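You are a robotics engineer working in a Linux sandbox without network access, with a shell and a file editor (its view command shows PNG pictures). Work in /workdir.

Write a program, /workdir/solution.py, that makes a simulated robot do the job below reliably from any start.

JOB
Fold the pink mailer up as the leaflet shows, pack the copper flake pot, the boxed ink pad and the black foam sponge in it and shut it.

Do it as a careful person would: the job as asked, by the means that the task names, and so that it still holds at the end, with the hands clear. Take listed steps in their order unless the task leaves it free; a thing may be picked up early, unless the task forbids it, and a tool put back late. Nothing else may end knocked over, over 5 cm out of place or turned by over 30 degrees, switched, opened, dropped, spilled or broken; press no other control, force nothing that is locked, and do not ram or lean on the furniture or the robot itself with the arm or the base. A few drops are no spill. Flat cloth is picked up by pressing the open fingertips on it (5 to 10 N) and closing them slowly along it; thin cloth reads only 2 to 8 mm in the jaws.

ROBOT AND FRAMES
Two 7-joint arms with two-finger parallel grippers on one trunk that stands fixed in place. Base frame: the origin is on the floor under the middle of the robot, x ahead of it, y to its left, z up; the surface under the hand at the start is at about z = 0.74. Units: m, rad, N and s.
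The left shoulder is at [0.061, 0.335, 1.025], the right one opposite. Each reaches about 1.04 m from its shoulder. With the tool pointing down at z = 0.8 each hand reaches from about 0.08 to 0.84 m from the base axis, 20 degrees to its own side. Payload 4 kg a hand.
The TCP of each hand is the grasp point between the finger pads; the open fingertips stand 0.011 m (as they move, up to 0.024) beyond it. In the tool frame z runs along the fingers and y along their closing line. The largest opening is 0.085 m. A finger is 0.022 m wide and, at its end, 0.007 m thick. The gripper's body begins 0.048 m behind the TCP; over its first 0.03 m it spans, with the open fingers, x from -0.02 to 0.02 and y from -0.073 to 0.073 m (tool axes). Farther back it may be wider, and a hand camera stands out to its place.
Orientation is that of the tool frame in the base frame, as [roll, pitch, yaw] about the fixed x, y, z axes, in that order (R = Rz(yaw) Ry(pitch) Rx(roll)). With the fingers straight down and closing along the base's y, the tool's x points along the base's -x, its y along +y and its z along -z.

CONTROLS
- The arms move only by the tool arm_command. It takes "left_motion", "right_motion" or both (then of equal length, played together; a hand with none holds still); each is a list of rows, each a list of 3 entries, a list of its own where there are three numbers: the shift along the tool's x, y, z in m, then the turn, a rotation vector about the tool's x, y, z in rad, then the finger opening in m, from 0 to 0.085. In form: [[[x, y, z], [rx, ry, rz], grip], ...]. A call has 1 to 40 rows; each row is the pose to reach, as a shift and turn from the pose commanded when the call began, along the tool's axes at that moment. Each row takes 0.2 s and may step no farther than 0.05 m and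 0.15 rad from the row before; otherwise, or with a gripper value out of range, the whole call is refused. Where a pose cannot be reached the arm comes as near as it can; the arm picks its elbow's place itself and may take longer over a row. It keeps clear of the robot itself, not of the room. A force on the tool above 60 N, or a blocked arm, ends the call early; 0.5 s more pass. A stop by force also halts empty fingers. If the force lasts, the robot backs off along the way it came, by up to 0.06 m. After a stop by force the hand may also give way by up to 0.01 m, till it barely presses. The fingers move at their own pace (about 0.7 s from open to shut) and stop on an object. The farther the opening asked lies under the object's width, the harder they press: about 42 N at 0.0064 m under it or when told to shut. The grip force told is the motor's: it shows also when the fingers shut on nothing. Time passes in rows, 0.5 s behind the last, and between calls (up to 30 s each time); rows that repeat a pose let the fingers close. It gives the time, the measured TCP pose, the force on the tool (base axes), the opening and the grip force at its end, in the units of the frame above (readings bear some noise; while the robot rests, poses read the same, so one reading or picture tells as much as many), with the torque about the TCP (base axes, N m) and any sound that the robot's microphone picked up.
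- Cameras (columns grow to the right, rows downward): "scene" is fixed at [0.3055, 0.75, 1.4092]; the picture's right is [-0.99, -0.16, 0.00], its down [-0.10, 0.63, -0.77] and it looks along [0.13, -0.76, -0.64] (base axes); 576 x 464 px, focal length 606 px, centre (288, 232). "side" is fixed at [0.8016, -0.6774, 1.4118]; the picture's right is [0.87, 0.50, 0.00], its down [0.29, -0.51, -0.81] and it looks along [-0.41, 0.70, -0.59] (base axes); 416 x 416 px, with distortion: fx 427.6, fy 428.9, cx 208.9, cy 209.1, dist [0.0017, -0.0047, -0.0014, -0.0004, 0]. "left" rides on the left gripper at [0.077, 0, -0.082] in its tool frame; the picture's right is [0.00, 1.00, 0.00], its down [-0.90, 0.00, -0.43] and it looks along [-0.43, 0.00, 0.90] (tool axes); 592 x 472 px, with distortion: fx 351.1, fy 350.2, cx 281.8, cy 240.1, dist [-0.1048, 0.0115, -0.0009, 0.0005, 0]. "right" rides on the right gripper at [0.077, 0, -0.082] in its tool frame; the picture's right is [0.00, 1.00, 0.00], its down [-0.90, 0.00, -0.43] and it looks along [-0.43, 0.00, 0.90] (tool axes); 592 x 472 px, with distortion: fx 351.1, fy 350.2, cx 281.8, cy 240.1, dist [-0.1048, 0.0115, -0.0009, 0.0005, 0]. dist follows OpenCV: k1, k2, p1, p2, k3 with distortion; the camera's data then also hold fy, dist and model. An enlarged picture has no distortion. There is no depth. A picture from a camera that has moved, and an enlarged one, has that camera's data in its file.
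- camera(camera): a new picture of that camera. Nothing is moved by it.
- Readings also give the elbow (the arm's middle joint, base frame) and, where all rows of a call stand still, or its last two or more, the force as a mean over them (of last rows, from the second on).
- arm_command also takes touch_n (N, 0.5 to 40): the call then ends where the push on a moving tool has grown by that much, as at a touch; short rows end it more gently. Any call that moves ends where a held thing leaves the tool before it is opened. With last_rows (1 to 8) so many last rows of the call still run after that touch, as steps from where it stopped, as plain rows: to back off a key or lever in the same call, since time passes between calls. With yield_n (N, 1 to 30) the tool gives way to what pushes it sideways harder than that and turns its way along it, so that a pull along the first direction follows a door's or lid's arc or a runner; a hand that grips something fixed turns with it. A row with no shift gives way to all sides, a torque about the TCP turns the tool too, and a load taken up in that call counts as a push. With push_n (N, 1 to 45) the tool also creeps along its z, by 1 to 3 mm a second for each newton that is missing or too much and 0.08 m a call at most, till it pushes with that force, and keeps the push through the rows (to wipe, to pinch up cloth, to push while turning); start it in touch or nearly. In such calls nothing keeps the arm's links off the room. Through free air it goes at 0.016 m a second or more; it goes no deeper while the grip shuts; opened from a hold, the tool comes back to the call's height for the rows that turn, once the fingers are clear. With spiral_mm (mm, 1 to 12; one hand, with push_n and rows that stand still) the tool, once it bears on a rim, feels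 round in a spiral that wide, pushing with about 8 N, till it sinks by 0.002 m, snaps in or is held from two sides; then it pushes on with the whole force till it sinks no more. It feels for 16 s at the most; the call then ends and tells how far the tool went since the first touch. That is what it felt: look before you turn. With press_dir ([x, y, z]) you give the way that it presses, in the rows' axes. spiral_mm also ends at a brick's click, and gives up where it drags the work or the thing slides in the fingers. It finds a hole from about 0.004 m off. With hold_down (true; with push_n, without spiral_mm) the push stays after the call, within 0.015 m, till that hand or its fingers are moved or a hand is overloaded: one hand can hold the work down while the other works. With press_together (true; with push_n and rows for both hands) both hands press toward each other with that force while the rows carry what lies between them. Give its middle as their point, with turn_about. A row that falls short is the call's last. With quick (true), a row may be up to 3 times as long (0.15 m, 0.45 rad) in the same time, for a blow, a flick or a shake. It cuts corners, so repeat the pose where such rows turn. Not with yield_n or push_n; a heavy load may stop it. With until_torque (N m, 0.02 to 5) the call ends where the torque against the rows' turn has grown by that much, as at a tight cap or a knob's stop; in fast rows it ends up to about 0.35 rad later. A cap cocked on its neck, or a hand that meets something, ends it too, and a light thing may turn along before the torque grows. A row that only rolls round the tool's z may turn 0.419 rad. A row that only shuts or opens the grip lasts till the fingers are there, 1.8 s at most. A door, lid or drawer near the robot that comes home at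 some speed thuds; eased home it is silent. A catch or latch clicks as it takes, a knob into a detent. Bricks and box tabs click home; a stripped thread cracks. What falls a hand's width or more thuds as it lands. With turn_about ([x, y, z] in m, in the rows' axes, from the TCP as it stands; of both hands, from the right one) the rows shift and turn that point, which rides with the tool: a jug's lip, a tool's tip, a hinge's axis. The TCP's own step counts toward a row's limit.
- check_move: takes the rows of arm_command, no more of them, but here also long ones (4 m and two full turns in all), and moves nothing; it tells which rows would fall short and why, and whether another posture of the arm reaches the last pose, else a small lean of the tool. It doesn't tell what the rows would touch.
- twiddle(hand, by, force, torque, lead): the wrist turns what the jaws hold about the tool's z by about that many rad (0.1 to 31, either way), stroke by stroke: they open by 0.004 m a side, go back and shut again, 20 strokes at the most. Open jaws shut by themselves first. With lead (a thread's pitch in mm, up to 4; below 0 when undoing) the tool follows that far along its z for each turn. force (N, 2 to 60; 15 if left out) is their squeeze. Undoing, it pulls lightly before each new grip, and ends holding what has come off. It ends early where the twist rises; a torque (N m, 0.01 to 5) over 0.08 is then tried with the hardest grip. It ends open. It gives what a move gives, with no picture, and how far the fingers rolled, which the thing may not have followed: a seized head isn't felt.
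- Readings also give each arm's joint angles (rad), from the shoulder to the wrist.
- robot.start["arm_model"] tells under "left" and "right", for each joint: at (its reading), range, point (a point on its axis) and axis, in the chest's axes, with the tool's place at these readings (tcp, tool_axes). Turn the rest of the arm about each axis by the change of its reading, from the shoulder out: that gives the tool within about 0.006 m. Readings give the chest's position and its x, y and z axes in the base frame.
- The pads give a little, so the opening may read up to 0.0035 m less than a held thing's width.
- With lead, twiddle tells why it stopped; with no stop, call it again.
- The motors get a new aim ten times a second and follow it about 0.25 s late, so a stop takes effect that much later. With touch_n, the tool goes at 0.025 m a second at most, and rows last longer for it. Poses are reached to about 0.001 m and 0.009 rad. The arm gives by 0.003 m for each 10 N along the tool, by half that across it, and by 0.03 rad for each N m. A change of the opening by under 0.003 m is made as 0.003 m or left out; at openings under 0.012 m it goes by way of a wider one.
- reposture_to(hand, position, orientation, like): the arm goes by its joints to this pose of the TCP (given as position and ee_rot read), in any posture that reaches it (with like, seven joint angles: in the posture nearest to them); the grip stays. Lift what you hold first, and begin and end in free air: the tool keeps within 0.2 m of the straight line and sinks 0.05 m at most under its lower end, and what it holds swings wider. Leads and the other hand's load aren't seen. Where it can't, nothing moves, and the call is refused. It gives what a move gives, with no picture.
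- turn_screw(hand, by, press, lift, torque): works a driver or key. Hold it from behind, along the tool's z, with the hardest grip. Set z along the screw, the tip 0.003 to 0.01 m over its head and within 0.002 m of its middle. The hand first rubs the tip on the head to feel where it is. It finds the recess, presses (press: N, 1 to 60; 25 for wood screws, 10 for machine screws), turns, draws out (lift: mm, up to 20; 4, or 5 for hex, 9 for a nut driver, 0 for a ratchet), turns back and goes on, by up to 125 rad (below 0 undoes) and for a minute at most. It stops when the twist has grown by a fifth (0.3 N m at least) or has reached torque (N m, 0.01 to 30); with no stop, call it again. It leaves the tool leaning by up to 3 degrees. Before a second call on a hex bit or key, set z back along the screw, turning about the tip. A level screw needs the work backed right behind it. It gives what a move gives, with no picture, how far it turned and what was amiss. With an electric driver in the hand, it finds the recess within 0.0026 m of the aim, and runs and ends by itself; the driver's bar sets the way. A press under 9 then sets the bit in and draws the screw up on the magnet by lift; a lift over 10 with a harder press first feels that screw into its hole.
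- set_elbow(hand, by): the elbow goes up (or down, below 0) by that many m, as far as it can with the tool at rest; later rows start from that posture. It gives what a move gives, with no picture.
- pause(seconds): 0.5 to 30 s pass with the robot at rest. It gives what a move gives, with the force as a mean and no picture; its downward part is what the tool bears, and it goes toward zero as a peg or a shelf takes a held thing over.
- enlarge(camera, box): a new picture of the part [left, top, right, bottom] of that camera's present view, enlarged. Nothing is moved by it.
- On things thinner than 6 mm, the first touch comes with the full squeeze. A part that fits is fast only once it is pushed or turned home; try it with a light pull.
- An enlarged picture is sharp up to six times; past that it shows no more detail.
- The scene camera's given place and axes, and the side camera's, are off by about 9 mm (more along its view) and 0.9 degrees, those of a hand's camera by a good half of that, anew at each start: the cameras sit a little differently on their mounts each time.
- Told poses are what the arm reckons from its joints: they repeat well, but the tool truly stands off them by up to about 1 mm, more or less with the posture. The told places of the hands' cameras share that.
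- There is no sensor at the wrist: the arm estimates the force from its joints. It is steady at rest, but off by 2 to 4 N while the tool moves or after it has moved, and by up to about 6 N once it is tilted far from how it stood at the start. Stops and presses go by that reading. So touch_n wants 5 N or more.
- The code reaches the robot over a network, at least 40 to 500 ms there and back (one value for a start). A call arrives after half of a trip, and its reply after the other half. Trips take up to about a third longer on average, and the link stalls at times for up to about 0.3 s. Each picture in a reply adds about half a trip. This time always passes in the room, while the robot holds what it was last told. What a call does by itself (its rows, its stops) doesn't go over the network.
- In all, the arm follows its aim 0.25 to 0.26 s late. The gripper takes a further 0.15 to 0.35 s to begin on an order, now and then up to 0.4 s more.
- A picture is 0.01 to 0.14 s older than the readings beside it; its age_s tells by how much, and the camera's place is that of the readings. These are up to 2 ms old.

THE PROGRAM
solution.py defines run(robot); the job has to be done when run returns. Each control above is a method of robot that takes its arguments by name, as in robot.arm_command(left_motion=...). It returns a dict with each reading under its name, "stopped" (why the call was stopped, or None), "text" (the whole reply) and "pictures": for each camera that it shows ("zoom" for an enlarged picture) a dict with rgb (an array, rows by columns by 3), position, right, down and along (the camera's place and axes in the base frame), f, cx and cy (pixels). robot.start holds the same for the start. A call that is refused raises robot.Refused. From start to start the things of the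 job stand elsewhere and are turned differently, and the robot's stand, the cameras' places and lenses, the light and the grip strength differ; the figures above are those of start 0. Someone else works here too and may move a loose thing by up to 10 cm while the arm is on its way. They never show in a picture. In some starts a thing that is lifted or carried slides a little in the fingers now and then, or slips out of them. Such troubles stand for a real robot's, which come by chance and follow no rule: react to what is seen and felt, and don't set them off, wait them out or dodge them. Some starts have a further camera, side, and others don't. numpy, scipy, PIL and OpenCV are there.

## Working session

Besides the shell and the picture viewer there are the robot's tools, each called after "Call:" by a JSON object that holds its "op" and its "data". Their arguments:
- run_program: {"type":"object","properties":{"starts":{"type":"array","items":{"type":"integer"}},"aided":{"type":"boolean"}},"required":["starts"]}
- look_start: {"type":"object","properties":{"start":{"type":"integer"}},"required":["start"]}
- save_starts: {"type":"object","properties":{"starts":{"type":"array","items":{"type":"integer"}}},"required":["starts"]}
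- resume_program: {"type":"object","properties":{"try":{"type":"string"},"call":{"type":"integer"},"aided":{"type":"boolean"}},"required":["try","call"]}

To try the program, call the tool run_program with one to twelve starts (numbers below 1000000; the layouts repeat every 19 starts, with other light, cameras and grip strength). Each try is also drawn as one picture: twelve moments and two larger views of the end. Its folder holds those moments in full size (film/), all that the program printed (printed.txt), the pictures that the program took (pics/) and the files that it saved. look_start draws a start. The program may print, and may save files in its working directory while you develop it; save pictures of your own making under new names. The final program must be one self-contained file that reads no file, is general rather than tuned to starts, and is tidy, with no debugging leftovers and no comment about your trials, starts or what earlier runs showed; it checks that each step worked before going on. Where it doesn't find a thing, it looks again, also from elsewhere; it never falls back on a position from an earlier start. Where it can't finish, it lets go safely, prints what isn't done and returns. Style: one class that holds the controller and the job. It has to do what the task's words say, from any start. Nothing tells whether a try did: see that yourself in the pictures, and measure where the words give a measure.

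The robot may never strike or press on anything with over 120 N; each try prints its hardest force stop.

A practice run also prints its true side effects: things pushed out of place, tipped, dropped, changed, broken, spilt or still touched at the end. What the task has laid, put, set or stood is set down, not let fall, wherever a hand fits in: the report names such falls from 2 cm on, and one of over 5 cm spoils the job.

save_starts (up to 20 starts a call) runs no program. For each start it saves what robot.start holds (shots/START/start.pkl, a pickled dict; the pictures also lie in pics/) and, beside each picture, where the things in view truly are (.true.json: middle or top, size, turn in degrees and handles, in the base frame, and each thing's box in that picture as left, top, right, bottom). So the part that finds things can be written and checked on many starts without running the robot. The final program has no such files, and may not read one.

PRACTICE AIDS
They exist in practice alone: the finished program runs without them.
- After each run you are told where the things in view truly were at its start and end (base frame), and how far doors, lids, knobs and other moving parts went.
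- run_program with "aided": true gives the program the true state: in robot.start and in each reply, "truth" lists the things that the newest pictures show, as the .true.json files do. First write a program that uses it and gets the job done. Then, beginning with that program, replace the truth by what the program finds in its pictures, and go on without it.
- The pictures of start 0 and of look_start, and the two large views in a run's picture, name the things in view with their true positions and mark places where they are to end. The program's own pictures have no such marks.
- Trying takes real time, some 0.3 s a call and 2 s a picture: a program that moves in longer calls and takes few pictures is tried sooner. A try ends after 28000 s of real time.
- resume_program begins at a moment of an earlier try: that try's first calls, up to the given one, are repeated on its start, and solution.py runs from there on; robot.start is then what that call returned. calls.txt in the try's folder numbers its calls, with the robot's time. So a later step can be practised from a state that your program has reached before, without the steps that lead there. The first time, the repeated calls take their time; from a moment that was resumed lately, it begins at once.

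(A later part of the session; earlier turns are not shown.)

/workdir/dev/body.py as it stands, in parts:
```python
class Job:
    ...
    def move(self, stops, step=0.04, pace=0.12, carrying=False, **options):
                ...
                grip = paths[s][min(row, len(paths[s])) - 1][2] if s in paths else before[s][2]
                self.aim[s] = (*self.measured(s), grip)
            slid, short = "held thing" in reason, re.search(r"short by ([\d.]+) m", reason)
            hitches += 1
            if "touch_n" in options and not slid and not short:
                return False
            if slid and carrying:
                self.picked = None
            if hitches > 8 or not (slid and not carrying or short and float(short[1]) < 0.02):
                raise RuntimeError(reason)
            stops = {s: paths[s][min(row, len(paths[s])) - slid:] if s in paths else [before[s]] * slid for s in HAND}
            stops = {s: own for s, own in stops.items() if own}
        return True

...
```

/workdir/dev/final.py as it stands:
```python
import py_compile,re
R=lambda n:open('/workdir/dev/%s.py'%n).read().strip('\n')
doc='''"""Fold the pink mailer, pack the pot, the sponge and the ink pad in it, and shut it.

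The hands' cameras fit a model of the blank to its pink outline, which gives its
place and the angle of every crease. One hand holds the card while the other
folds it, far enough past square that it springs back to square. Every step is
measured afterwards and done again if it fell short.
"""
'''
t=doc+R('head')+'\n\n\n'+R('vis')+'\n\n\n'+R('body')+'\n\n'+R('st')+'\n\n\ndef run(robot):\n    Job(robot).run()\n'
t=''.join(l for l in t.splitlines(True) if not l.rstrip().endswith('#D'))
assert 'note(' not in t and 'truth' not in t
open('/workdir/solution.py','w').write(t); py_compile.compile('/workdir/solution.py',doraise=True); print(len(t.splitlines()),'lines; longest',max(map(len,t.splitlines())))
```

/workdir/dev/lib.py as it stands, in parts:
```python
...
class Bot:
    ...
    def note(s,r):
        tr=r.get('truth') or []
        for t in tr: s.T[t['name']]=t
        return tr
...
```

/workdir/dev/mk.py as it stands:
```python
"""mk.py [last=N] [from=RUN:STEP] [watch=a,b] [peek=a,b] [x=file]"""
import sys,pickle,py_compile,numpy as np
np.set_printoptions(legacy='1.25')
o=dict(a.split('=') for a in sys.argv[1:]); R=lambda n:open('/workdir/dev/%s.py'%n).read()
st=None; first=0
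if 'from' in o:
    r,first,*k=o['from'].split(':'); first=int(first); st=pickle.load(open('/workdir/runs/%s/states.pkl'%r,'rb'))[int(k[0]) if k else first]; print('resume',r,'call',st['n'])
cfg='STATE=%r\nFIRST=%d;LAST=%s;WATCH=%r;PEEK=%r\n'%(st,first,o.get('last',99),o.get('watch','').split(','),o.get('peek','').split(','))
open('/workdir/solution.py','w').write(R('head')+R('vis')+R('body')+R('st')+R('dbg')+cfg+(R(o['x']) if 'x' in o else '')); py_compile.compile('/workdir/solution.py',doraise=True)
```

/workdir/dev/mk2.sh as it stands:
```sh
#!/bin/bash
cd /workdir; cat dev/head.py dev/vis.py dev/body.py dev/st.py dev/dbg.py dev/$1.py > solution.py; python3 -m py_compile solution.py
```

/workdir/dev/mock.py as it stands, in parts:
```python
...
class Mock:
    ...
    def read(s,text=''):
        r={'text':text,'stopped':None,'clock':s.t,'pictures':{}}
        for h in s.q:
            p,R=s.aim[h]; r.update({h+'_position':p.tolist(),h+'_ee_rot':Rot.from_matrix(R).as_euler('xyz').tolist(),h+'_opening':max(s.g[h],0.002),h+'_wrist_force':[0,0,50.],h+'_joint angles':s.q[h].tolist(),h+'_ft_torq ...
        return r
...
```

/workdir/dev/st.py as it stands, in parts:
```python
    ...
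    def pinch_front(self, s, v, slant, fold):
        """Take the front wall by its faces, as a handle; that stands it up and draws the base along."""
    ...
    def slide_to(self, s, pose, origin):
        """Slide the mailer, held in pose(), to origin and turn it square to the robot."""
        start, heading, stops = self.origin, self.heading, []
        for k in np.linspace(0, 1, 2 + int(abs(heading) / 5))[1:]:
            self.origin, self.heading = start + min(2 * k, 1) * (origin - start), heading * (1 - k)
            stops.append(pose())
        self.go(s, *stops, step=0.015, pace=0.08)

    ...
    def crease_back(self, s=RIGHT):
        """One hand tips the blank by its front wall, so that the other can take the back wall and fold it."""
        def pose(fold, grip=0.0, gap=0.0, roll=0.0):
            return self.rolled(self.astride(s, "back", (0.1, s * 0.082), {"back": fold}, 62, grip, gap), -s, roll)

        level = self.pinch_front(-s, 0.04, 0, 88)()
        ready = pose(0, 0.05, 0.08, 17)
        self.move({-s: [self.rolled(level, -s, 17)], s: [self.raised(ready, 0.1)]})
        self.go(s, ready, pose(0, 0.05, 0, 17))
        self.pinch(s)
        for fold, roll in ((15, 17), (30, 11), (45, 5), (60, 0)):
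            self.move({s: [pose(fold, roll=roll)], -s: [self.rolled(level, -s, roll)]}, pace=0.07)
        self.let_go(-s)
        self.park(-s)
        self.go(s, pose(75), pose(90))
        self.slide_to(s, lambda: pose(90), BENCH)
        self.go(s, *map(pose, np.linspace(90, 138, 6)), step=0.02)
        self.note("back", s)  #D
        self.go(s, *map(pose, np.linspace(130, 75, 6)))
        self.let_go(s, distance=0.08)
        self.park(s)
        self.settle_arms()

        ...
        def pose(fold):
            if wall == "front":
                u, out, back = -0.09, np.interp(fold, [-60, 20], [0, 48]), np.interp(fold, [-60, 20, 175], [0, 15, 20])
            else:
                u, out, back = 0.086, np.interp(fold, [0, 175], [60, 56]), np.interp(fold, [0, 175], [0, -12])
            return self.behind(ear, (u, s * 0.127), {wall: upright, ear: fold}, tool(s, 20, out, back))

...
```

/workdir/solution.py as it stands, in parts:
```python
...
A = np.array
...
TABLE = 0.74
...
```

Call:
{"op": "resume_program", "data": {"try": "097_start475011", "call": 164, "aided": true}}

```text
start 475011: the program ran to its end; ended at 308 s after 38 calls; force stops 1, the hardest at 60 N; side effects: none; picture: runs/098_start475011/film.png
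truly, at the start (base frame, m): pink mailer middle [0.533, 0.044, 0.741], turned -103.0 degrees; copper flake pot middle [0.458, 0.336, 0.756], turned -133.0 degrees; pink mailer inside top [0.537, 0.043, 0.743], turned -103.0 degrees; boxed ink pad middle [0.465, -0.272, 0.751], turned -67.0 degrees; black foam sponge middle [0.561, -0.247, 0.749]; pink mailer right inner wall middle [0.489, -0.146, 0.741], turned to 0.0 degrees (shut 90.0, open 0.0); pink mailer right wall top middle [0.497, -0.112, 0.741], turned to 0.0 degrees (shut 90.0, open 0.0); pink mailer right outer wall middle [0.505, -0.078, 0.741], turned to -0.0 degrees (shut 90.0, open 0.0); pink mailer right back ear middle [0.592, -0.088, 0.741], turned to 0.0 degrees (shut 90.0, open 0.0); pink mailer right front ear middle [0.423, -0.049, 0.741], turned to -0.0 degrees (shut 90.0, open 0.0); pink mailer left front ear middle [0.474, 0.175, 0.741], turned to -0.0 degrees (shut 90.0, open 0.0); pink mailer right lid wing middle [0.68, -0.098, 0.741], turned to 0.0 degrees (shut 90.0, open 0.0); pink mailer front wall middle [0.448, 0.063, 0.741], turned to 0.0 degrees (shut 90.0, open 0.0); pink mailer left outer wall middle [0.561, 0.165, 0.741], turned to -0.0 degrees (shut 90.0, open 0.0); pink mailer left wall top middle [0.569, 0.199, 0.741], turned to 0.0 degrees (shut 90.0, open 0.0); pink mailer left inner wall middle [0.577, 0.233, 0.741], turned to 0.0 degrees (shut 90.0, open 0.0)
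truly, at the end (base frame, m): pink mailer middle [0.506, 0.002, 0.741], turned -87.0 degrees; copper flake pot middle [0.46, 0.44, 0.756], turned -133.0 degrees; pink mailer inside top [0.51, 0.002, 0.743], turned -87.0 degrees; boxed ink pad middle [0.46, -0.442, 0.751], turned -67.0 degrees; black foam sponge middle [0.621, -0.42, 0.749]; pink mailer left inner wall middle [0.496, 0.196, 0.742], turned to 0.0 degrees (shut 90.0, open 0.0); pink mailer right inner wall middle [0.516, -0.192, 0.743], turned to -0.0 degrees (shut 90.0, open 0.0); pink mailer left wall top middle [0.498, 0.161, 0.742], turned to -0.0 degrees (shut 90.0, open 0.0); pink mailer right front ear middle [0.441, -0.114, 0.77], turned to -26.3 degrees (shut 90.0, open 0.0); pink mailer left front ear middle [0.429, 0.11, 0.77], turned to -26.3 degrees (shut 90.0, open 0.0); pink mailer right wall top middle [0.515, -0.158, 0.742], turned to -0.0 degrees (shut 90.0, open 0.0); pink mailer left outer wall middle [0.5, 0.127, 0.742], turned to 0.2 degrees (shut 90.0, open 0.0); pink mailer right outer wall middle [0.513, -0.123, 0.742], turned to 0.6 degrees (shut 90.0, open 0.0); pink mailer left back ear middle [0.587, 0.121, 0.742], turned to 0.2 degrees (shut 90.0, open 0.0); pink mailer right back ear middle [0.599, -0.109, 0.742], turned to 0.2 degrees (shut 90.0, open 0.0); pink mailer front wall middle [0.446, -0.001, 0.772], turned to 82.1 degrees (shut 90.0, open 0.0)
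truly, parts that move: pink mailer right inner wall turns from 90 (shut) to 0 (open) degrees: 0 at the start, 0 to 0 on the way, -0 at the end; pink mailer right wall top turns from 90 (shut) to 0 (open) degrees: 0 at the start, 0 to 0 on the way, -0 at the end; pink mailer right outer wall turns from 90 (shut) to 0 (open) degrees: -0 at the start, -0 to 0.6 on the way, 0.6 at the end; pink mailer right back ear turns from 90 (shut) to 0 (open) degrees: 0 at the start, 0 to 0.2 on the way, 0.2 at the end; pink mailer right front ear turns from 90 (shut) to 0 (open) degrees: -0 at the start, -34.5 to -0 on the way, -26.3 at the end; pink mailer left front ear turns from 90 (shut) to 0 (open) degrees: -0 at the start, -34.5 to -0 on the way, -26.3 at the end; pink mailer right lid wing turns from 90 (shut) to 0 (open) degrees: 0 at the start, 0 to 0.1 on the way, 0.1 at the end; pink mailer front wall turns from 90 (shut) to 0 (open) degrees: 0 at the start, 0 to 150.2 on the way, 82.1 at the end
  #2 now F=82 Lfe=-26 Rfe=-26 ('[46 2 1]', 3, 0)
0 0 0.38+ 0.40+ 0.42+ 0.44+ 0.46+ 0.47+ 0.48+ 0.49- 0.51-
0 4 0.38+ 0.40+ 0.42+ 0.44+ 0.46+ 0.47- 0.48- 0.49- 0.51-
0 -4 0.38+ 0.40+ 0.42+ 0.44+ 0.46+ 0.47+ 0.48+ 0.49+ 0.51+
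0.03 0 0.38+ 0.40+ 0.42+ 0.44+ 0.46+ 0.47+ 0.48+ 0.49+ 0.51-
```

```bash
cd /workdir && python3 dev/final.py
```

```text
1205 lines; longest 120
```

```bash
cd /workdir && python3 - <<'E'
p='dev/st.py'; t=open(p).read()
old='''        """One hand tips the blank by its front wall, so that the other can take the back wall and fold it."""
'''
new='''        """One hand draws the blank near and tips it by its front wall, so that the other can fold the back wall."""
'''
assert old in t; t=t.replace(old,new)
old='''        level = self.pinch_front(-s, 0.04, 0, 88)()
        ready = pose(0, 0.05, 0.08, 17)
'''
new='''        handle = self.pinch_front(-s, 0.04, 0, 88)
        self.slide_to(-s, handle, A([min(self.origin[0], 0.45), 0, TABLE]))
        level, ready = handle(), pose(0, 0.05, 0.08, 17)
'''
assert old in t; t=t.replace(old,new); open(p,'w').write(t)
p='dev/body.py'; t=open(p).read()
old='if hitches > 8 or not'; assert old in t
open(p,'w').write(t.replace(old,'if hitches > (24 if slid else 8) or not'))
E
cat > dev/x21.py <<'E'
def run(robot):
    b=Dev(robot,164); b.origin=A([0.506,0.002,TABLE]); b.heading=3.0
    b.folds.update({'front':82,('front ear',1):-26,('front ear',-1):-26})
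    b.run()
E
python3 dev/mk.py x=x21 last=6; sed -i 's/^FIRST=0;/FIRST=5;/' solution.py; grep -n "^FIRST" solution.py
```

```text
1316:FIRST=5;LAST=6;WATCH=[''];PEEK=['']
```

Call:
{"op": "resume_program", "data": {"try": "097_start475011", "call": 164, "aided": true}}

```text
start 475011: the program ran to its end; ended at 404 s after 55 calls; force stops 0; side effects: none; picture: runs/099_start475011/film.png
truly, at the start (base frame, m): pink mailer middle [0.533, 0.044, 0.741], turned -103.0 degrees; copper flake pot middle [0.458, 0.336, 0.756], turned -133.0 degrees; pink mailer inside top [0.537, 0.043, 0.743], turned -103.0 degrees; boxed ink pad middle [0.465, -0.272, 0.751], turned -67.0 degrees; black foam sponge middle [0.561, -0.247, 0.749]; pink mailer right inner wall middle [0.489, -0.146, 0.741], turned to 0.0 degrees (shut 90.0, open 0.0); pink mailer right wall top middle [0.497, -0.112, 0.741], turned to 0.0 degrees (shut 90.0, open 0.0); pink mailer right outer wall middle [0.505, -0.078, 0.741], turned to -0.0 degrees (shut 90.0, open 0.0); pink mailer right back ear middle [0.592, -0.088, 0.741], turned to 0.0 degrees (shut 90.0, open 0.0); pink mailer right front ear middle [0.423, -0.049, 0.741], turned to -0.0 degrees (shut 90.0, open 0.0); pink mailer left front ear middle [0.474, 0.175, 0.741], turned to -0.0 degrees (shut 90.0, open 0.0); pink mailer right lid wing middle [0.68, -0.098, 0.741], turned to 0.0 degrees (shut 90.0, open 0.0); pink mailer front wall middle [0.448, 0.063, 0.741], turned to 0.0 degrees (shut 90.0, open 0.0); pink mailer left outer wall middle [0.561, 0.165, 0.741], turned to -0.0 degrees (shut 90.0, open 0.0); pink mailer left wall top middle [0.569, 0.199, 0.741], turned to 0.0 degrees (shut 90.0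, open 0.0); pink mailer left inner wall middle [0.577, 0.233, 0.741], turned to 0.0 degrees (shut 90.0, open 0.0)
truly, at the end (base frame, m): pink mailer middle [0.49, 0.001, 0.741], turned -90.0 degrees; copper flake pot middle [0.46, 0.44, 0.756], turned -133.0 degrees; pink mailer inside top [0.494, 0.001, 0.743], turned -90.0 degrees; boxed ink pad middle [0.46, -0.442, 0.751], turned -67.0 degrees; black foam sponge middle [0.621, -0.42, 0.749]; pink mailer left inner wall middle [0.49, 0.195, 0.743], turned to 1.1 degrees (shut 90.0, open 0.0); pink mailer right inner wall middle [0.489, -0.193, 0.743], turned to 0.0 degrees (shut 90.0, open 0.0); pink mailer right wall top middle [0.489, -0.159, 0.742], turned to 0.1 degrees (shut 90.0, open 0.0); pink mailer left wall top middle [0.49, 0.161, 0.742], turned to 1.0 degrees (shut 90.0, open 0.0); pink mailer left front ear middle [0.418, 0.113, 0.77], turned to -26.2 degrees (shut 90.0, open 0.0); pink mailer right front ear middle [0.417, -0.111, 0.77], turned to -26.2 degrees (shut 90.0, open 0.0); pink mailer right lid wing middle [0.598, -0.105, 0.848], turned to 0.0 degrees (shut 90.0, open 0.0); pink mailer left lid wing middle [0.599, 0.106, 0.848], turned to 0.7 degrees (shut 90.0, open 0.0); pink mailer right outer wall middle [0.489, -0.124, 0.742], turned to 0.7 degrees (shut 90.0, open 0.0); pink mailer left outer wall middle [0.49, 0.126, 0.742], turned to 0.1 degrees (shut 90.0, open 0.0); pink mailer right back ear middle [0.559, -0.114, 0.769], turned to 0.2 degrees (shut 90.0, open 0.0)
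truly, parts that move: pink mailer right inner wall turns from 90 (shut) to 0 (open) degrees: 0 at the start, 0 to 0 on the way, 0 at the end; pink mailer right wall top turns from 90 (shut) to 0 (open) degrees: 0 at the start, 0 to 0.1 on the way, 0.1 at the end; pink mailer right outer wall turns from 90 (shut) to 0 (open) degrees: -0 at the start, -0 to 0.8 on the way, 0.7 at the end; pink mailer right back ear turns from 90 (shut) to 0 (open) degrees: 0 at the start, -0.5 to 0.8 on the way, 0.2 at the end; pink mailer right front ear turns from 90 (shut) to 0 (open) degrees: -0 at the start, -26.3 to -0 on the way, -26.2 at the end; pink mailer left front ear turns from 90 (shut) to 0 (open) degrees: -0 at the start, -26.3 to -0 on the way, -26.2 at the end; pink mailer right lid wing turns from 90 (shut) to 0 (open) degrees: 0 at the start, 0 to 0.1 on the way, 0 at the end; pink mailer front wall turns from 90 (shut) to 0 (open) degrees: 0 at the start, 0 to 90.2 on the way, 81 at the end
5 raise the back wall #164 t=302
   locate #191 met 0.57 at[482 9] -0 err[-8.4 7.9] -0.1 B=61? Ro=4?
   locate #194 met 0.54 at[487 1] 1 err[-3.1 -0.2] 0.8 F=79? B=63
   locate #197 met 0.55 at[492 7] -1 err[2.1 5.5] -0.5 B=67?
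While trying to raise the back wall: the mailer was not recognised
   locate #204 met 0.56 at[482 9] -0 err[-8.4 8.3] -0.1 B=61? Ro=4?
   locate #207 met 0.53 at[487 1] 1 err[-2.9 -0.2] 0.7 F=79? B=64
   locate #210 met 0.51 at[492 7] -0 err[2.3 6.1] -0.5 B=66?
  #213 abort Rfe=-26 ('[0 1 1]', 0, 0)
  #215 abort Rfe=-26 ('[0 1 1]', 0, 0)
Stopped: the mailer was not recognised. Not done: raise the back wall; fold the left front ear
```

```bash
cd /workdir && python3 dev/final.py; diff dev/final_097.py solution.py
```

```text
1206 lines; longest 120
409c409
<             if hitches > 8 or not (slid and not carrying or short and float(short[1]) < 0.02):
---
>             if hitches > (24 if slid else 8) or not (slid and not carrying or short and float(short[1]) < 0.02):
916c916
<         """One hand tips the blank by its front wall, so that the other can take the back wall and fold it."""
---
>         """One hand draws the blank near and tips it by its front wall, so that the other can fold the back wall."""
920,921c920,922
<         level = self.pinch_front(-s, 0.04, 0, 88)()
<         ready = pose(0, 0.05, 0.08, 17)
---
>         handle = self.pinch_front(-s, 0.04, 0, 88)
>         self.slide_to(-s, handle, A([min(self.origin[0], 0.45), 0, TABLE]))
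>         level, ready = handle(), pose(0, 0.05, 0.08, 17)
```

```bash
cd /workdir && cp solution.py dev/final_100.py; grep -c "Dev\|note(" solution.py
```

```text
0
```

Call:
{"op": "run_program", "data": {"starts": [475011,475012,475013,475014,475015,475016,475017,475018,665000,665001,665002,665003]}}

```text
start 475011: the program ran to its end; ended at 895 s after 425 calls; force stops 1, the hardest at 60 N; side effects: none; picture: runs/100_start475011/film.png
truly, at the start (base frame, m): pink mailer middle [0.533, 0.044, 0.741], turned -103.0 degrees; copper flake pot middle [0.458, 0.336, 0.756], turned -133.0 degrees; pink mailer inside top [0.537, 0.043, 0.743], turned -103.0 degrees; boxed ink pad middle [0.465, -0.272, 0.751], turned -67.0 degrees; black foam sponge middle [0.561, -0.247, 0.749]; pink mailer right inner wall middle [0.489, -0.146, 0.741], turned to 0.0 degrees (shut 90.0, open 0.0); pink mailer right wall top middle [0.497, -0.112, 0.741], turned to 0.0 degrees (shut 90.0, open 0.0); pink mailer right outer wall middle [0.505, -0.078, 0.741], turned to -0.0 degrees (shut 90.0, open 0.0); pink mailer right back ear middle [0.592, -0.088, 0.741], turned to 0.0 degrees (shut 90.0, open 0.0); pink mailer right front ear middle [0.423, -0.049, 0.741], turned to -0.0 degrees (shut 90.0, open 0.0); pink mailer left front ear middle [0.474, 0.175, 0.741], turned to -0.0 degrees (shut 90.0, open 0.0); pink mailer right lid wing middle [0.68, -0.098, 0.741], turned to 0.0 degrees (shut 90.0, open 0.0); pink mailer front wall middle [0.448, 0.063, 0.741], turned to 0.0 degrees (shut 90.0, open 0.0); pink mailer left outer wall middle [0.561, 0.165, 0.741], turned to -0.0 degrees (shut 90.0, open 0.0); pink mailer left wall top middle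 [0.569, 0.199, 0.741], turned to 0.0 degrees (shut 90.0, open 0.0); pink mailer left inner wall middle [0.577, 0.233, 0.741], turned to 0.0 degrees (shut 90.0, open 0.0)
truly, at the end (base frame, m): pink mailer middle [0.503, 0.005, 0.741], turned -88.0 degrees; copper flake pot middle [0.526, 0.029, 0.759], turned -175.0 degrees; pink mailer inside top [0.507, 0.005, 0.743], turned -88.0 degrees; boxed ink pad middle [0.471, 0.015, 0.754], turned 2.0 degrees; black foam sponge middle [0.532, -0.024, 0.752]; pink mailer left wall top middle [0.5, 0.095, 0.804], turned to 93.7 degrees (shut 90.0, open 0.0); pink mailer right wall top middle [0.507, -0.085, 0.804], turned to 90.6 degrees (shut 90.0, open 0.0); pink mailer left front ear middle [0.468, 0.094, 0.772], turned to 89.5 degrees (shut 90.0, open 0.0); pink mailer left outer wall middle [0.5, 0.099, 0.773], turned to 89.6 degrees (shut 90.0, open 0.0); pink mailer left lid wing middle [0.5, 0.085, 0.781], turned to 95.3 degrees (shut 90.0, open 0.0); pink mailer right front ear middle [0.475, -0.086, 0.772], turned to 89.5 degrees (shut 90.0, open 0.0); pink mailer left inner wall middle [0.5, 0.091, 0.773], turned to 85.7 degrees (shut 90.0, open 0.0); pink mailer right outer wall middle [0.507, -0.088, 0.773], turned to 89.6 degrees (shut 90.0, open 0.0); pink mailer left back ear middle [0.531, 0.096, 0.771], turned to 89.5 degrees (shut 90.0, open 0.0); pink mailer right lid wing middle [0.506, -0.075, 0.781], turned to 95.5 degrees (shut 90.0, open 0.0); pink mailer right inner wall middle [0.507, -0.081, 0.773], turned to 88.8 degrees (shut 90.0, open 0.0)
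truly, parts that move: pink mailer right inner wall turns from 90 (shut) to 0 (open) degrees: 0 at the start, 0 to 109.2 on the way, 88.8 at the end; pink mailer right wall top turns from 90 (shut) to 0 (open) degrees: 0 at the start, 0 to 91.8 on the way, 90.6 at the end; pink mailer right outer wall turns from 90 (shut) to 0 (open) degrees: -0 at the start, -0 to 92.3 on the way, 89.6 at the end; pink mailer right back ear turns from 90 (shut) to 0 (open) degrees: 0 at the start, -1 to 172 on the way, 89.5 at the end; pink mailer right front ear turns from 90 (shut) to 0 (open) degrees: -0 at the start, -34.3 to 172 on the way, 89.5 at the end; pink mailer left front ear turns from 90 (shut) to 0 (open) degrees: -0 at the start, -34.3 to 172 on the way, 89.5 at the end; pink mailer right lid wing turns from 90 (shut) to 0 (open) degrees: 0 at the start, -1.1 to 172 on the way, 95.5 at the end; pink mailer front wall turns from 90 (shut) to 0 (open) degrees: 0 at the start, 0 to 150.2 on the way, 89.3 at the end
While trying to crease the front wall: stopped in row 14 (left hand): the force on the tool passed its limit at 60 N (the readings are from after the stop); the commanded pose is now the measured one
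The mailer is folded, packed and shut.

start 475012: the program ran to its end; ended at 873 s after 410 calls; force stops 0; side effects: none; picture: runs/100_start475012/film.png
truly, at the start (base frame, m): pink mailer middle [0.442, -0.047, 0.741], turned -58.0 degrees; copper flake pot middle [0.426, 0.244, 0.756], turned 143.0 degrees; pink mailer inside top [0.445, -0.045, 0.743], turned -58.0 degrees; boxed ink pad middle [0.389, -0.325, 0.751], turned -62.0 degrees; black foam sponge middle [0.474, -0.374, 0.749]; pink mailer left back ear middle [0.455, 0.097, 0.741], turned to 0.0 degrees (shut 90.0, open 0.0); pink mailer left outer wall middle [0.376, 0.06, 0.741], turned to -0.0 degrees (shut 90.0, open 0.0); pink mailer left wall top middle [0.358, 0.089, 0.741], turned to 0.0 degrees (shut 90.0, open 0.0); pink mailer left lid wing middle [0.536, 0.134, 0.741], turned to 0.0 degrees (shut 90.0, open 0.0); pink mailer left inner wall middle [0.34, 0.119, 0.741], turned to 0.0 degrees (shut 90.0, open 0.0); pink mailer back wall middle [0.517, -0.001, 0.741], turned to -0.0 degrees (shut 90.0, open 0.0); pink mailer right front ear middle [0.428, -0.19, 0.741], turned to -0.0 degrees (shut 90.0, open 0.0); pink mailer lid middle [0.59, 0.045, 0.741], turned to -0.0 degrees (shut 90.0, open 0.0); pink mailer left front ear middle [0.308, 0.006, 0.741], turned to -0.0 degrees (shut 90.0, open 0.0); pink mailer right inner wall middle [0.543, -0.212, 0.741], turned to 0.0 degrees (shut 90.0, open 0.0); pink mailer right wall top middle [0.525, -0.183, 0.741], turned to 0.0 degrees (shut 90.0, open 0.0)
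truly, at the end (base frame, m): pink mailer middle [0.496, 0.004, 0.741], turned -90.0 degrees; copper flake pot middle [0.519, 0.028, 0.759], turned 3.0 degrees; pink mailer inside top [0.5, 0.003, 0.743], turned -90.0 degrees; boxed ink pad middle [0.468, 0.015, 0.754], turned 0.0 degrees; black foam sponge middle [0.517, -0.028, 0.752]; pink mailer left wall top middle [0.496, 0.094, 0.804], turned to 93.1 degrees (shut 90.0, open 0.0); pink mailer right wall top middle [0.496, -0.087, 0.804], turned to 93.5 degrees (shut 90.0, open 0.0); pink mailer left front ear middle [0.464, 0.094, 0.772], turned to 89.5 degrees (shut 90.0, open 0.0); pink mailer left outer wall middle [0.496, 0.097, 0.773], turned to 89.6 degrees (shut 90.0, open 0.0); pink mailer right front ear middle [0.464, -0.087, 0.772], turned to 89.5 degrees (shut 90.0, open 0.0); pink mailer right outer wall middle [0.496, -0.09, 0.773], turned to 89.6 degrees (shut 90.0, open 0.0); pink mailer left inner wall middle [0.496, 0.09, 0.773], turned to 86.3 degrees (shut 90.0, open 0.0); pink mailer left lid wing middle [0.497, 0.083, 0.78], turned to 95.4 degrees (shut 90.0, open 0.0); pink mailer right inner wall middle [0.496, -0.083, 0.773], turned to 85.9 degrees (shut 90.0, open 0.0); pink mailer right lid wing middle [0.496, -0.076, 0.78], turned to 95.5 degrees (shut 90.0, open 0.0); pink mailer left back ear middle [0.527, 0.094, 0.771], turned to 89.5 degrees (shut 90.0, open 0.0)
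truly, parts that move: pink mailer left back ear turns from 90 (shut) to 0 (open) degrees: 0 at the start, -1.4 to 172 on the way, 89.5 at the end; pink mailer left outer wall turns from 90 (shut) to 0 (open) degrees: -0 at the start, -0 to 90.4 on the way, 89.6 at the end; pink mailer left wall top turns from 90 (shut) to 0 (open) degrees: 0 at the start, 0 to 98.3 on the way, 93.1 at the end; pink mailer left lid wing turns from 90 (shut) to 0 (open) degrees: 0 at the start, -0.5 to 172 on the way, 95.4 at the end; pink mailer left inner wall turns from 90 (shut) to 0 (open) degrees: 0 at the start, 0 to 107.7 on the way, 86.3 at the end; pink mailer back wall turns from 90 (shut) to 0 (open) degrees: -0 at the start, -0.1 to 135.9 on the way, 91.1 at the end; pink mailer right front ear turns from 90 (shut) to 0 (open) degrees: -0 at the start, -36.6 to 172 on the way, 89.5 at the end; pink mailer lid turns from 90 (shut) to 0 (open) degrees: -0 at the start, -1.2 to 89.8 on the way, 89.8 at the end
The mailer is folded, packed and shut.

start 475013: the program ran to its end; ended at 817 s after 406 calls; force stops 0; side effects: none; picture: runs/100_start475013/film.png
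truly, at the start (base frame, m): pink mailer middle [0.547, -0.022, 0.741], turned -63.0 degrees; copper flake pot middle [0.484, 0.289, 0.756], turned 144.0 degrees; pink mailer inside top [0.55, -0.02, 0.743], turned -63.0 degrees; boxed ink pad middle [0.433, -0.337, 0.751], turned -65.0 degrees; black foam sponge middle [0.526, -0.304, 0.749]; pink mailer left wall top middle [0.475, 0.121, 0.741], turned to 0.0 degrees (shut 90.0, open 0.0); pink mailer left inner wall middle [0.46, 0.152, 0.741], turned to 0.0 degrees (shut 90.0, open 0.0); pink mailer left back ear middle [0.572, 0.12, 0.741], turned to 0.0 degrees (shut 90.0, open 0.0); pink mailer left outer wall middle [0.491, 0.09, 0.741], turned to -0.0 degrees (shut 90.0, open 0.0); pink mailer left lid wing middle [0.656, 0.151, 0.741], turned to 0.0 degrees (shut 90.0, open 0.0); pink mailer left front ear middle [0.418, 0.042, 0.741], turned to -0.0 degrees (shut 90.0, open 0.0); pink mailer back wall middle [0.625, 0.018, 0.741], turned to -0.0 degrees (shut 90.0, open 0.0); pink mailer right front ear middle [0.521, -0.163, 0.741], turned to -0.0 degrees (shut 90.0, open 0.0); pink mailer lid middle [0.703, 0.057, 0.741], turned to -0.0 degrees (shut 90.0, open 0.0); pink mailer right inner wall middle [0.634, -0.195, 0.741], turned to 0.0 degrees (shut 90.0, open 0.0); pink mailer right wall top middle [0.618, -0.164, 0.741], turned to 0.0 degrees (shut 90.0, open 0.0)
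truly, at the end (base frame, m): pink mailer middle [0.495, 0.003, 0.741], turned -90.0 degrees; copper flake pot middle [0.516, 0.027, 0.759], turned 88.0 degrees; pink mailer inside top [0.499, 0.003, 0.743], turned -90.0 degrees; boxed ink pad middle [0.469, 0.014, 0.754], turned 1.0 degrees; black foam sponge middle [0.52, -0.027, 0.752]; pink mailer left wall top middle [0.494, 0.093, 0.804], turned to 92.4 degrees (shut 90.0, open 0.0); pink mailer right wall top middle [0.495, -0.087, 0.804], turned to 91.2 degrees (shut 90.0, open 0.0); pink mailer left front ear middle [0.462, 0.093, 0.772], turned to 89.5 degrees (shut 90.0, open 0.0); pink mailer left outer wall middle [0.494, 0.096, 0.773], turned to 89.6 degrees (shut 90.0, open 0.0); pink mailer right front ear middle [0.463, -0.087, 0.772], turned to 89.5 degrees (shut 90.0, open 0.0); pink mailer left inner wall middle [0.494, 0.089, 0.773], turned to 86.9 degrees (shut 90.0, open 0.0); pink mailer right outer wall middle [0.495, -0.091, 0.773], turned to 89.6 degrees (shut 90.0, open 0.0); pink mailer left lid wing middle [0.495, 0.083, 0.78], turned to 94.9 degrees (shut 90.0, open 0.0); pink mailer right inner wall middle [0.495, -0.084, 0.773], turned to 88.2 degrees (shut 90.0, open 0.0); pink mailer right lid wing middle [0.496, -0.077, 0.78], turned to 95.1 degrees (shut 90.0, open 0.0); pink mailer left back ear middle [0.525, 0.093, 0.771], turned to 89.5 degrees (shut 90.0, open 0.0)
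truly, parts that move: pink mailer left wall top turns from 90 (shut) to 0 (open) degrees: 0 at the start, 0 to 99.3 on the way, 92.4 at the end; pink mailer left inner wall turns from 90 (shut) to 0 (open) degrees: 0 at the start, 0 to 108.1 on the way, 86.9 at the end; pink mailer left back ear turns from 90 (shut) to 0 (open) degrees: 0 at the start, -1.3 to 172 on the way, 89.5 at the end; pink mailer left outer wall turns from 90 (shut) to 0 (open) degrees: -0 at the start, -0.2 to 90.4 on the way, 89.6 at the end; pink mailer left lid wing turns from 90 (shut) to 0 (open) degrees: 0 at the start, -0.6 to 172 on the way, 94.9 at the end; pink mailer left front ear turns from 90 (shut) to 0 (open) degrees: -0 at the start, -36.5 to 172 on the way, 89.5 at the end; pink mailer back wall turns from 90 (shut) to 0 (open) degrees: -0 at the start, -0 to 136.6 on the way, 91.2 at the end; pink mailer right front ear turns from 90 (shut) to 0 (open) degrees: -0 at the start, -36.5 to 172 on the way, 89.5 at the end
The mailer is folded, packed and shut.

start 475014: the program ran to its end; ended at 923 s after 405 calls; force stops 0; side effects: none; picture: runs/100_start475014/film.png
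truly, at the start (base frame, m): pink mailer middle [0.566, 0.035, 0.741], turned -29.0 degrees; copper flake pot middle [0.468, 0.332, 0.756], turned -164.0 degrees; pink mailer inside top [0.568, 0.039, 0.743], turned -29.0 degrees; boxed ink pad middle [0.493, -0.274, 0.751], turned -66.0 degrees; black foam sponge middle [0.595, -0.34, 0.749]; pink mailer left wall top middle [0.427, 0.114, 0.741], turned to 0.0 degrees (shut 90.0, open 0.0); pink mailer left inner wall middle [0.397, 0.131, 0.741], turned to 0.0 degrees (shut 90.0, open 0.0); pink mailer left outer wall middle [0.457, 0.097, 0.741], turned to -0.0 degrees (shut 90.0, open 0.0); pink mailer left back ear middle [0.508, 0.167, 0.741], turned to 0.0 degrees (shut 90.0, open 0.0); pink mailer left front ear middle [0.423, 0.017, 0.741], turned to -0.0 degrees (shut 90.0, open 0.0); pink mailer right front ear middle [0.623, -0.097, 0.741], turned to -0.0 degrees (shut 90.0, open 0.0); pink mailer left lid wing middle [0.56, 0.239, 0.741], turned to 0.0 degrees (shut 90.0, open 0.0); pink mailer front wall middle [0.523, -0.041, 0.741], turned to 0.0 degrees (shut 90.0, open 0.0); pink mailer back wall middle [0.609, 0.112, 0.741], turned to -0.0 degrees (shut 90.0, open 0.0); pink mailer lid middle [0.652, 0.187, 0.741], turned to -0.0 degrees (shut 90.0, open 0.0); pink mailer right outer wall middle [0.675, -0.026, 0.741], turned to -0.0 degrees (shut 90.0, open 0.0)
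truly, at the end (base frame, m): pink mailer middle [0.496, 0.004, 0.741], turned -89.0 degrees; copper flake pot middle [0.52, 0.027, 0.759], turned 94.0 degrees; pink mailer inside top [0.5, 0.004, 0.743], turned -89.0 degrees; boxed ink pad middle [0.468, 0.014, 0.754], turned 1.0 degrees; black foam sponge middle [0.519, -0.027, 0.752]; pink mailer left wall top middle [0.495, 0.095, 0.804], turned to 91.7 degrees (shut 90.0, open 0.0); pink mailer right wall top middle [0.496, -0.086, 0.804], turned to 93.4 degrees (shut 90.0, open 0.0); pink mailer left front ear middle [0.463, 0.094, 0.772], turned to 89.5 degrees (shut 90.0, open 0.0); pink mailer left outer wall middle [0.495, 0.098, 0.773], turned to 89.6 degrees (shut 90.0, open 0.0); pink mailer right front ear middle [0.465, -0.086, 0.772], turned to 89.5 degrees (shut 90.0, open 0.0); pink mailer left lid wing middle [0.495, 0.084, 0.781], turned to 95.7 degrees (shut 90.0, open 0.0); pink mailer left inner wall middle [0.495, 0.091, 0.773], turned to 87.6 degrees (shut 90.0, open 0.0); pink mailer right outer wall middle [0.497, -0.089, 0.773], turned to 89.6 degrees (shut 90.0, open 0.0); pink mailer left back ear middle [0.526, 0.095, 0.771], turned to 89.5 degrees (shut 90.0, open 0.0); pink mailer right lid wing middle [0.496, -0.075, 0.781], turned to 95.7 degrees (shut 90.0, open 0.0); pink mailer right inner wall middle [0.496, -0.082, 0.773], turned to 86.0 degrees (shut 90.0, open 0.0)
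truly, parts that move: pink mailer left wall top turns from 90 (shut) to 0 (open) degrees: 0 at the start, 0 to 98.5 on the way, 91.7 at the end; pink mailer left inner wall turns from 90 (shut) to 0 (open) degrees: 0 at the start, 0 to 107.6 on the way, 87.6 at the end; pink mailer left outer wall turns from 90 (shut) to 0 (open) degrees: -0 at the start, -0.2 to 90.4 on the way, 89.6 at the end; pink mailer left back ear turns from 90 (shut) to 0 (open) degrees: 0 at the start, -1.3 to 172 on the way, 89.5 at the end; pink mailer left front ear turns from 90 (shut) to 0 (open) degrees: -0 at the start, -34.3 to 172 on the way, 89.5 at the end; pink mailer right front ear turns from 90 (shut) to 0 (open) degrees: -0 at the start, -34.3 to 172 on the way, 89.5 at the end; pink mailer left lid wing turns from 90 (shut) to 0 (open) degrees: 0 at the start, -0.5 to 172 on the way, 95.7 at the end; pink mailer front wall turns from 90 (shut) to 0 (open) degrees: 0 at the start, 0 to 150.1 on the way, 89.2 at the end
The mailer is folded, packed and shut.

start 475015: the program ran to its end; ended at 898 s after 454 calls; force stops 0; side effects: none; picture: runs/100_start475015/film.png
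truly, at the start (base frame, m): pink mailer middle [0.426, 0.098, 0.741], turned -123.0 degrees; copper flake pot middle [0.367, 0.373, 0.756], turned -133.0 degrees; pink mailer inside top [0.429, 0.096, 0.743], turned -123.0 degrees; boxed ink pad middle [0.336, -0.259, 0.751], turned -161.0 degrees; black foam sponge middle [0.513, -0.256, 0.749]; pink mailer left wall top middle [0.513, 0.232, 0.741], turned to 0.0 degrees (shut 90.0, open 0.0); pink mailer left inner wall middle [0.531, 0.261, 0.741], turned to 0.0 degrees (shut 90.0, open 0.0); pink mailer left front ear middle [0.415, 0.242, 0.741], turned to -0.0 degrees (shut 90.0, open 0.0); pink mailer left outer wall middle [0.494, 0.203, 0.741], turned to -0.0 degrees (shut 90.0, open 0.0); pink mailer left back ear middle [0.561, 0.148, 0.741], turned to 0.0 degrees (shut 90.0, open 0.0); pink mailer front wall middle [0.352, 0.146, 0.741], turned to 0.0 degrees (shut 90.0, open 0.0); pink mailer right back ear middle [0.436, -0.046, 0.741], turned to 0.0 degrees (shut 90.0, open 0.0); pink mailer right lid wing middle [0.516, -0.085, 0.741], turned to 0.0 degrees (shut 90.0, open 0.0); pink mailer back wall middle [0.5, 0.05, 0.741], turned to -0.0 degrees (shut 90.0, open 0.0); pink mailer right inner wall middle [0.321, -0.065, 0.741], turned to 0.0 degrees (shut 90.0, open 0.0); pink mailer right wall top middle [0.339, -0.036, 0.741], turned to 0.0 degrees (shut 90.0, open 0.0)
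truly, at the end (base frame, m): pink mailer middle [0.504, 0.004, 0.741], turned -87.0 degrees; copper flake pot middle [0.526, 0.029, 0.759], turned 96.0 degrees; boxed ink pad middle [0.475, 0.016, 0.754], turned -88.0 degrees; black foam sponge middle [0.528, -0.025, 0.752]; pink mailer left wall top middle [0.499, 0.094, 0.804], turned to 91.8 degrees (shut 90.0, open 0.0); pink mailer right wall top middle [0.509, -0.086, 0.804], turned to 90.8 degrees (shut 90.0, open 0.0); pink mailer left front ear middle [0.467, 0.092, 0.772], turned to 89.5 degrees (shut 90.0, open 0.0); pink mailer left outer wall middle [0.499, 0.098, 0.773], turned to 89.6 degrees (shut 90.0, open 0.0); pink mailer right front ear middle [0.477, -0.088, 0.772], turned to 89.5 degrees (shut 90.0, open 0.0); pink mailer left inner wall middle [0.499, 0.09, 0.773], turned to 87.5 degrees (shut 90.0, open 0.0); pink mailer left lid wing middle [0.501, 0.083, 0.78], turned to 96.5 degrees (shut 90.0, open 0.0); pink mailer right outer wall middle [0.509, -0.089, 0.773], turned to 89.6 degrees (shut 90.0, open 0.0); pink mailer left back ear middle [0.53, 0.096, 0.771], turned to 89.5 degrees (shut 90.0, open 0.0); pink mailer right inner wall middle [0.509, -0.082, 0.773], turned to 88.5 degrees (shut 90.0, open 0.0); pink mailer right lid wing middle [0.509, -0.075, 0.78], turned to 95.6 degrees (shut 90.0, open 0.0); pink mailer right back ear middle [0.54, -0.084, 0.771], turned to 89.5 degrees (shut 90.0, open 0.0)
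truly, parts that move: pink mailer left wall top turns from 90 (shut) to 0 (open) degrees: 0 at the start, 0 to 98.1 on the way, 91.8 at the end; pink mailer left inner wall turns from 90 (shut) to 0 (open) degrees: 0 at the start, 0 to 107.5 on the way, 87.5 at the end; pink mailer left front ear turns from 90 (shut) to 0 (open) degrees: -0 at the start, -35.3 to 172 on the way, 89.5 at the end; pink mailer left outer wall turns from 90 (shut) to 0 (open) degrees: -0 at the start, -0.1 to 90.4 on the way, 89.6 at the end; pink mailer left back ear turns from 90 (shut) to 0 (open) degrees: 0 at the start, -1.3 to 172 on the way, 89.5 at the end; pink mailer front wall turns from 90 (shut) to 0 (open) degrees: 0 at the start, 0 to 150.5 on the way, 89.4 at the end; pink mailer right back ear turns from 90 (shut) to 0 (open) degrees: 0 at the start, -0.5 to 172 on the way, 89.5 at the end; pink mailer right lid wing turns from 90 (shut) to 0 (open) degrees: 0 at the start, -2 to 172 on the way, 95.6 at the end
While trying to pack the boxed ink pad: stopped in row 10 (right hand): the held thing left the tool; the commanded pose is now the measured one
The mailer is folded, packed and shut.

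start 475016: the program ran to its end; ended at 879 s after 439 calls; force stops 0; side effects: none; picture: runs/100_start475016/film.png
truly, at the start (base frame, m): pink mailer middle [0.541, 0.041, 0.741], turned -110.0 degrees; copper flake pot middle [0.52, 0.337, 0.756], turned 46.0 degrees; pink mailer inside top [0.545, 0.04, 0.743], turned -110.0 degrees; boxed ink pad middle [0.439, -0.24, 0.751], turned -169.0 degrees; black foam sponge middle [0.608, -0.259, 0.749]; pink mailer right inner wall middle [0.475, -0.141, 0.741], turned to 0.0 degrees (shut 90.0, open 0.0); pink mailer right wall top middle [0.487, -0.109, 0.741], turned to 0.0 degrees (shut 90.0, open 0.0); pink mailer right outer wall middle [0.499, -0.076, 0.741], turned to -0.0 degrees (shut 90.0, open 0.0); pink mailer left front ear middle [0.499, 0.179, 0.741], turned to -0.0 degrees (shut 90.0, open 0.0); pink mailer right front ear middle [0.421, -0.037, 0.741], turned to -0.0 degrees (shut 90.0, open 0.0); pink mailer front wall middle [0.459, 0.071, 0.741], turned to 0.0 degrees (shut 90.0, open 0.0); pink mailer right back ear middle [0.584, -0.096, 0.741], turned to 0.0 degrees (shut 90.0, open 0.0); pink mailer left outer wall middle [0.584, 0.159, 0.741], turned to -0.0 degrees (shut 90.0, open 0.0); pink mailer left wall top middle [0.596, 0.192, 0.741], turned to 0.0 degrees (shut 90.0, open 0.0); pink mailer left inner wall middle [0.608, 0.224, 0.741], turned to 0.0 degrees (shut 90.0, open 0.0); pink mailer right lid wing middle [0.67, -0.117, 0.741], turned to 0.0 degrees (shut 90.0, open 0.0)
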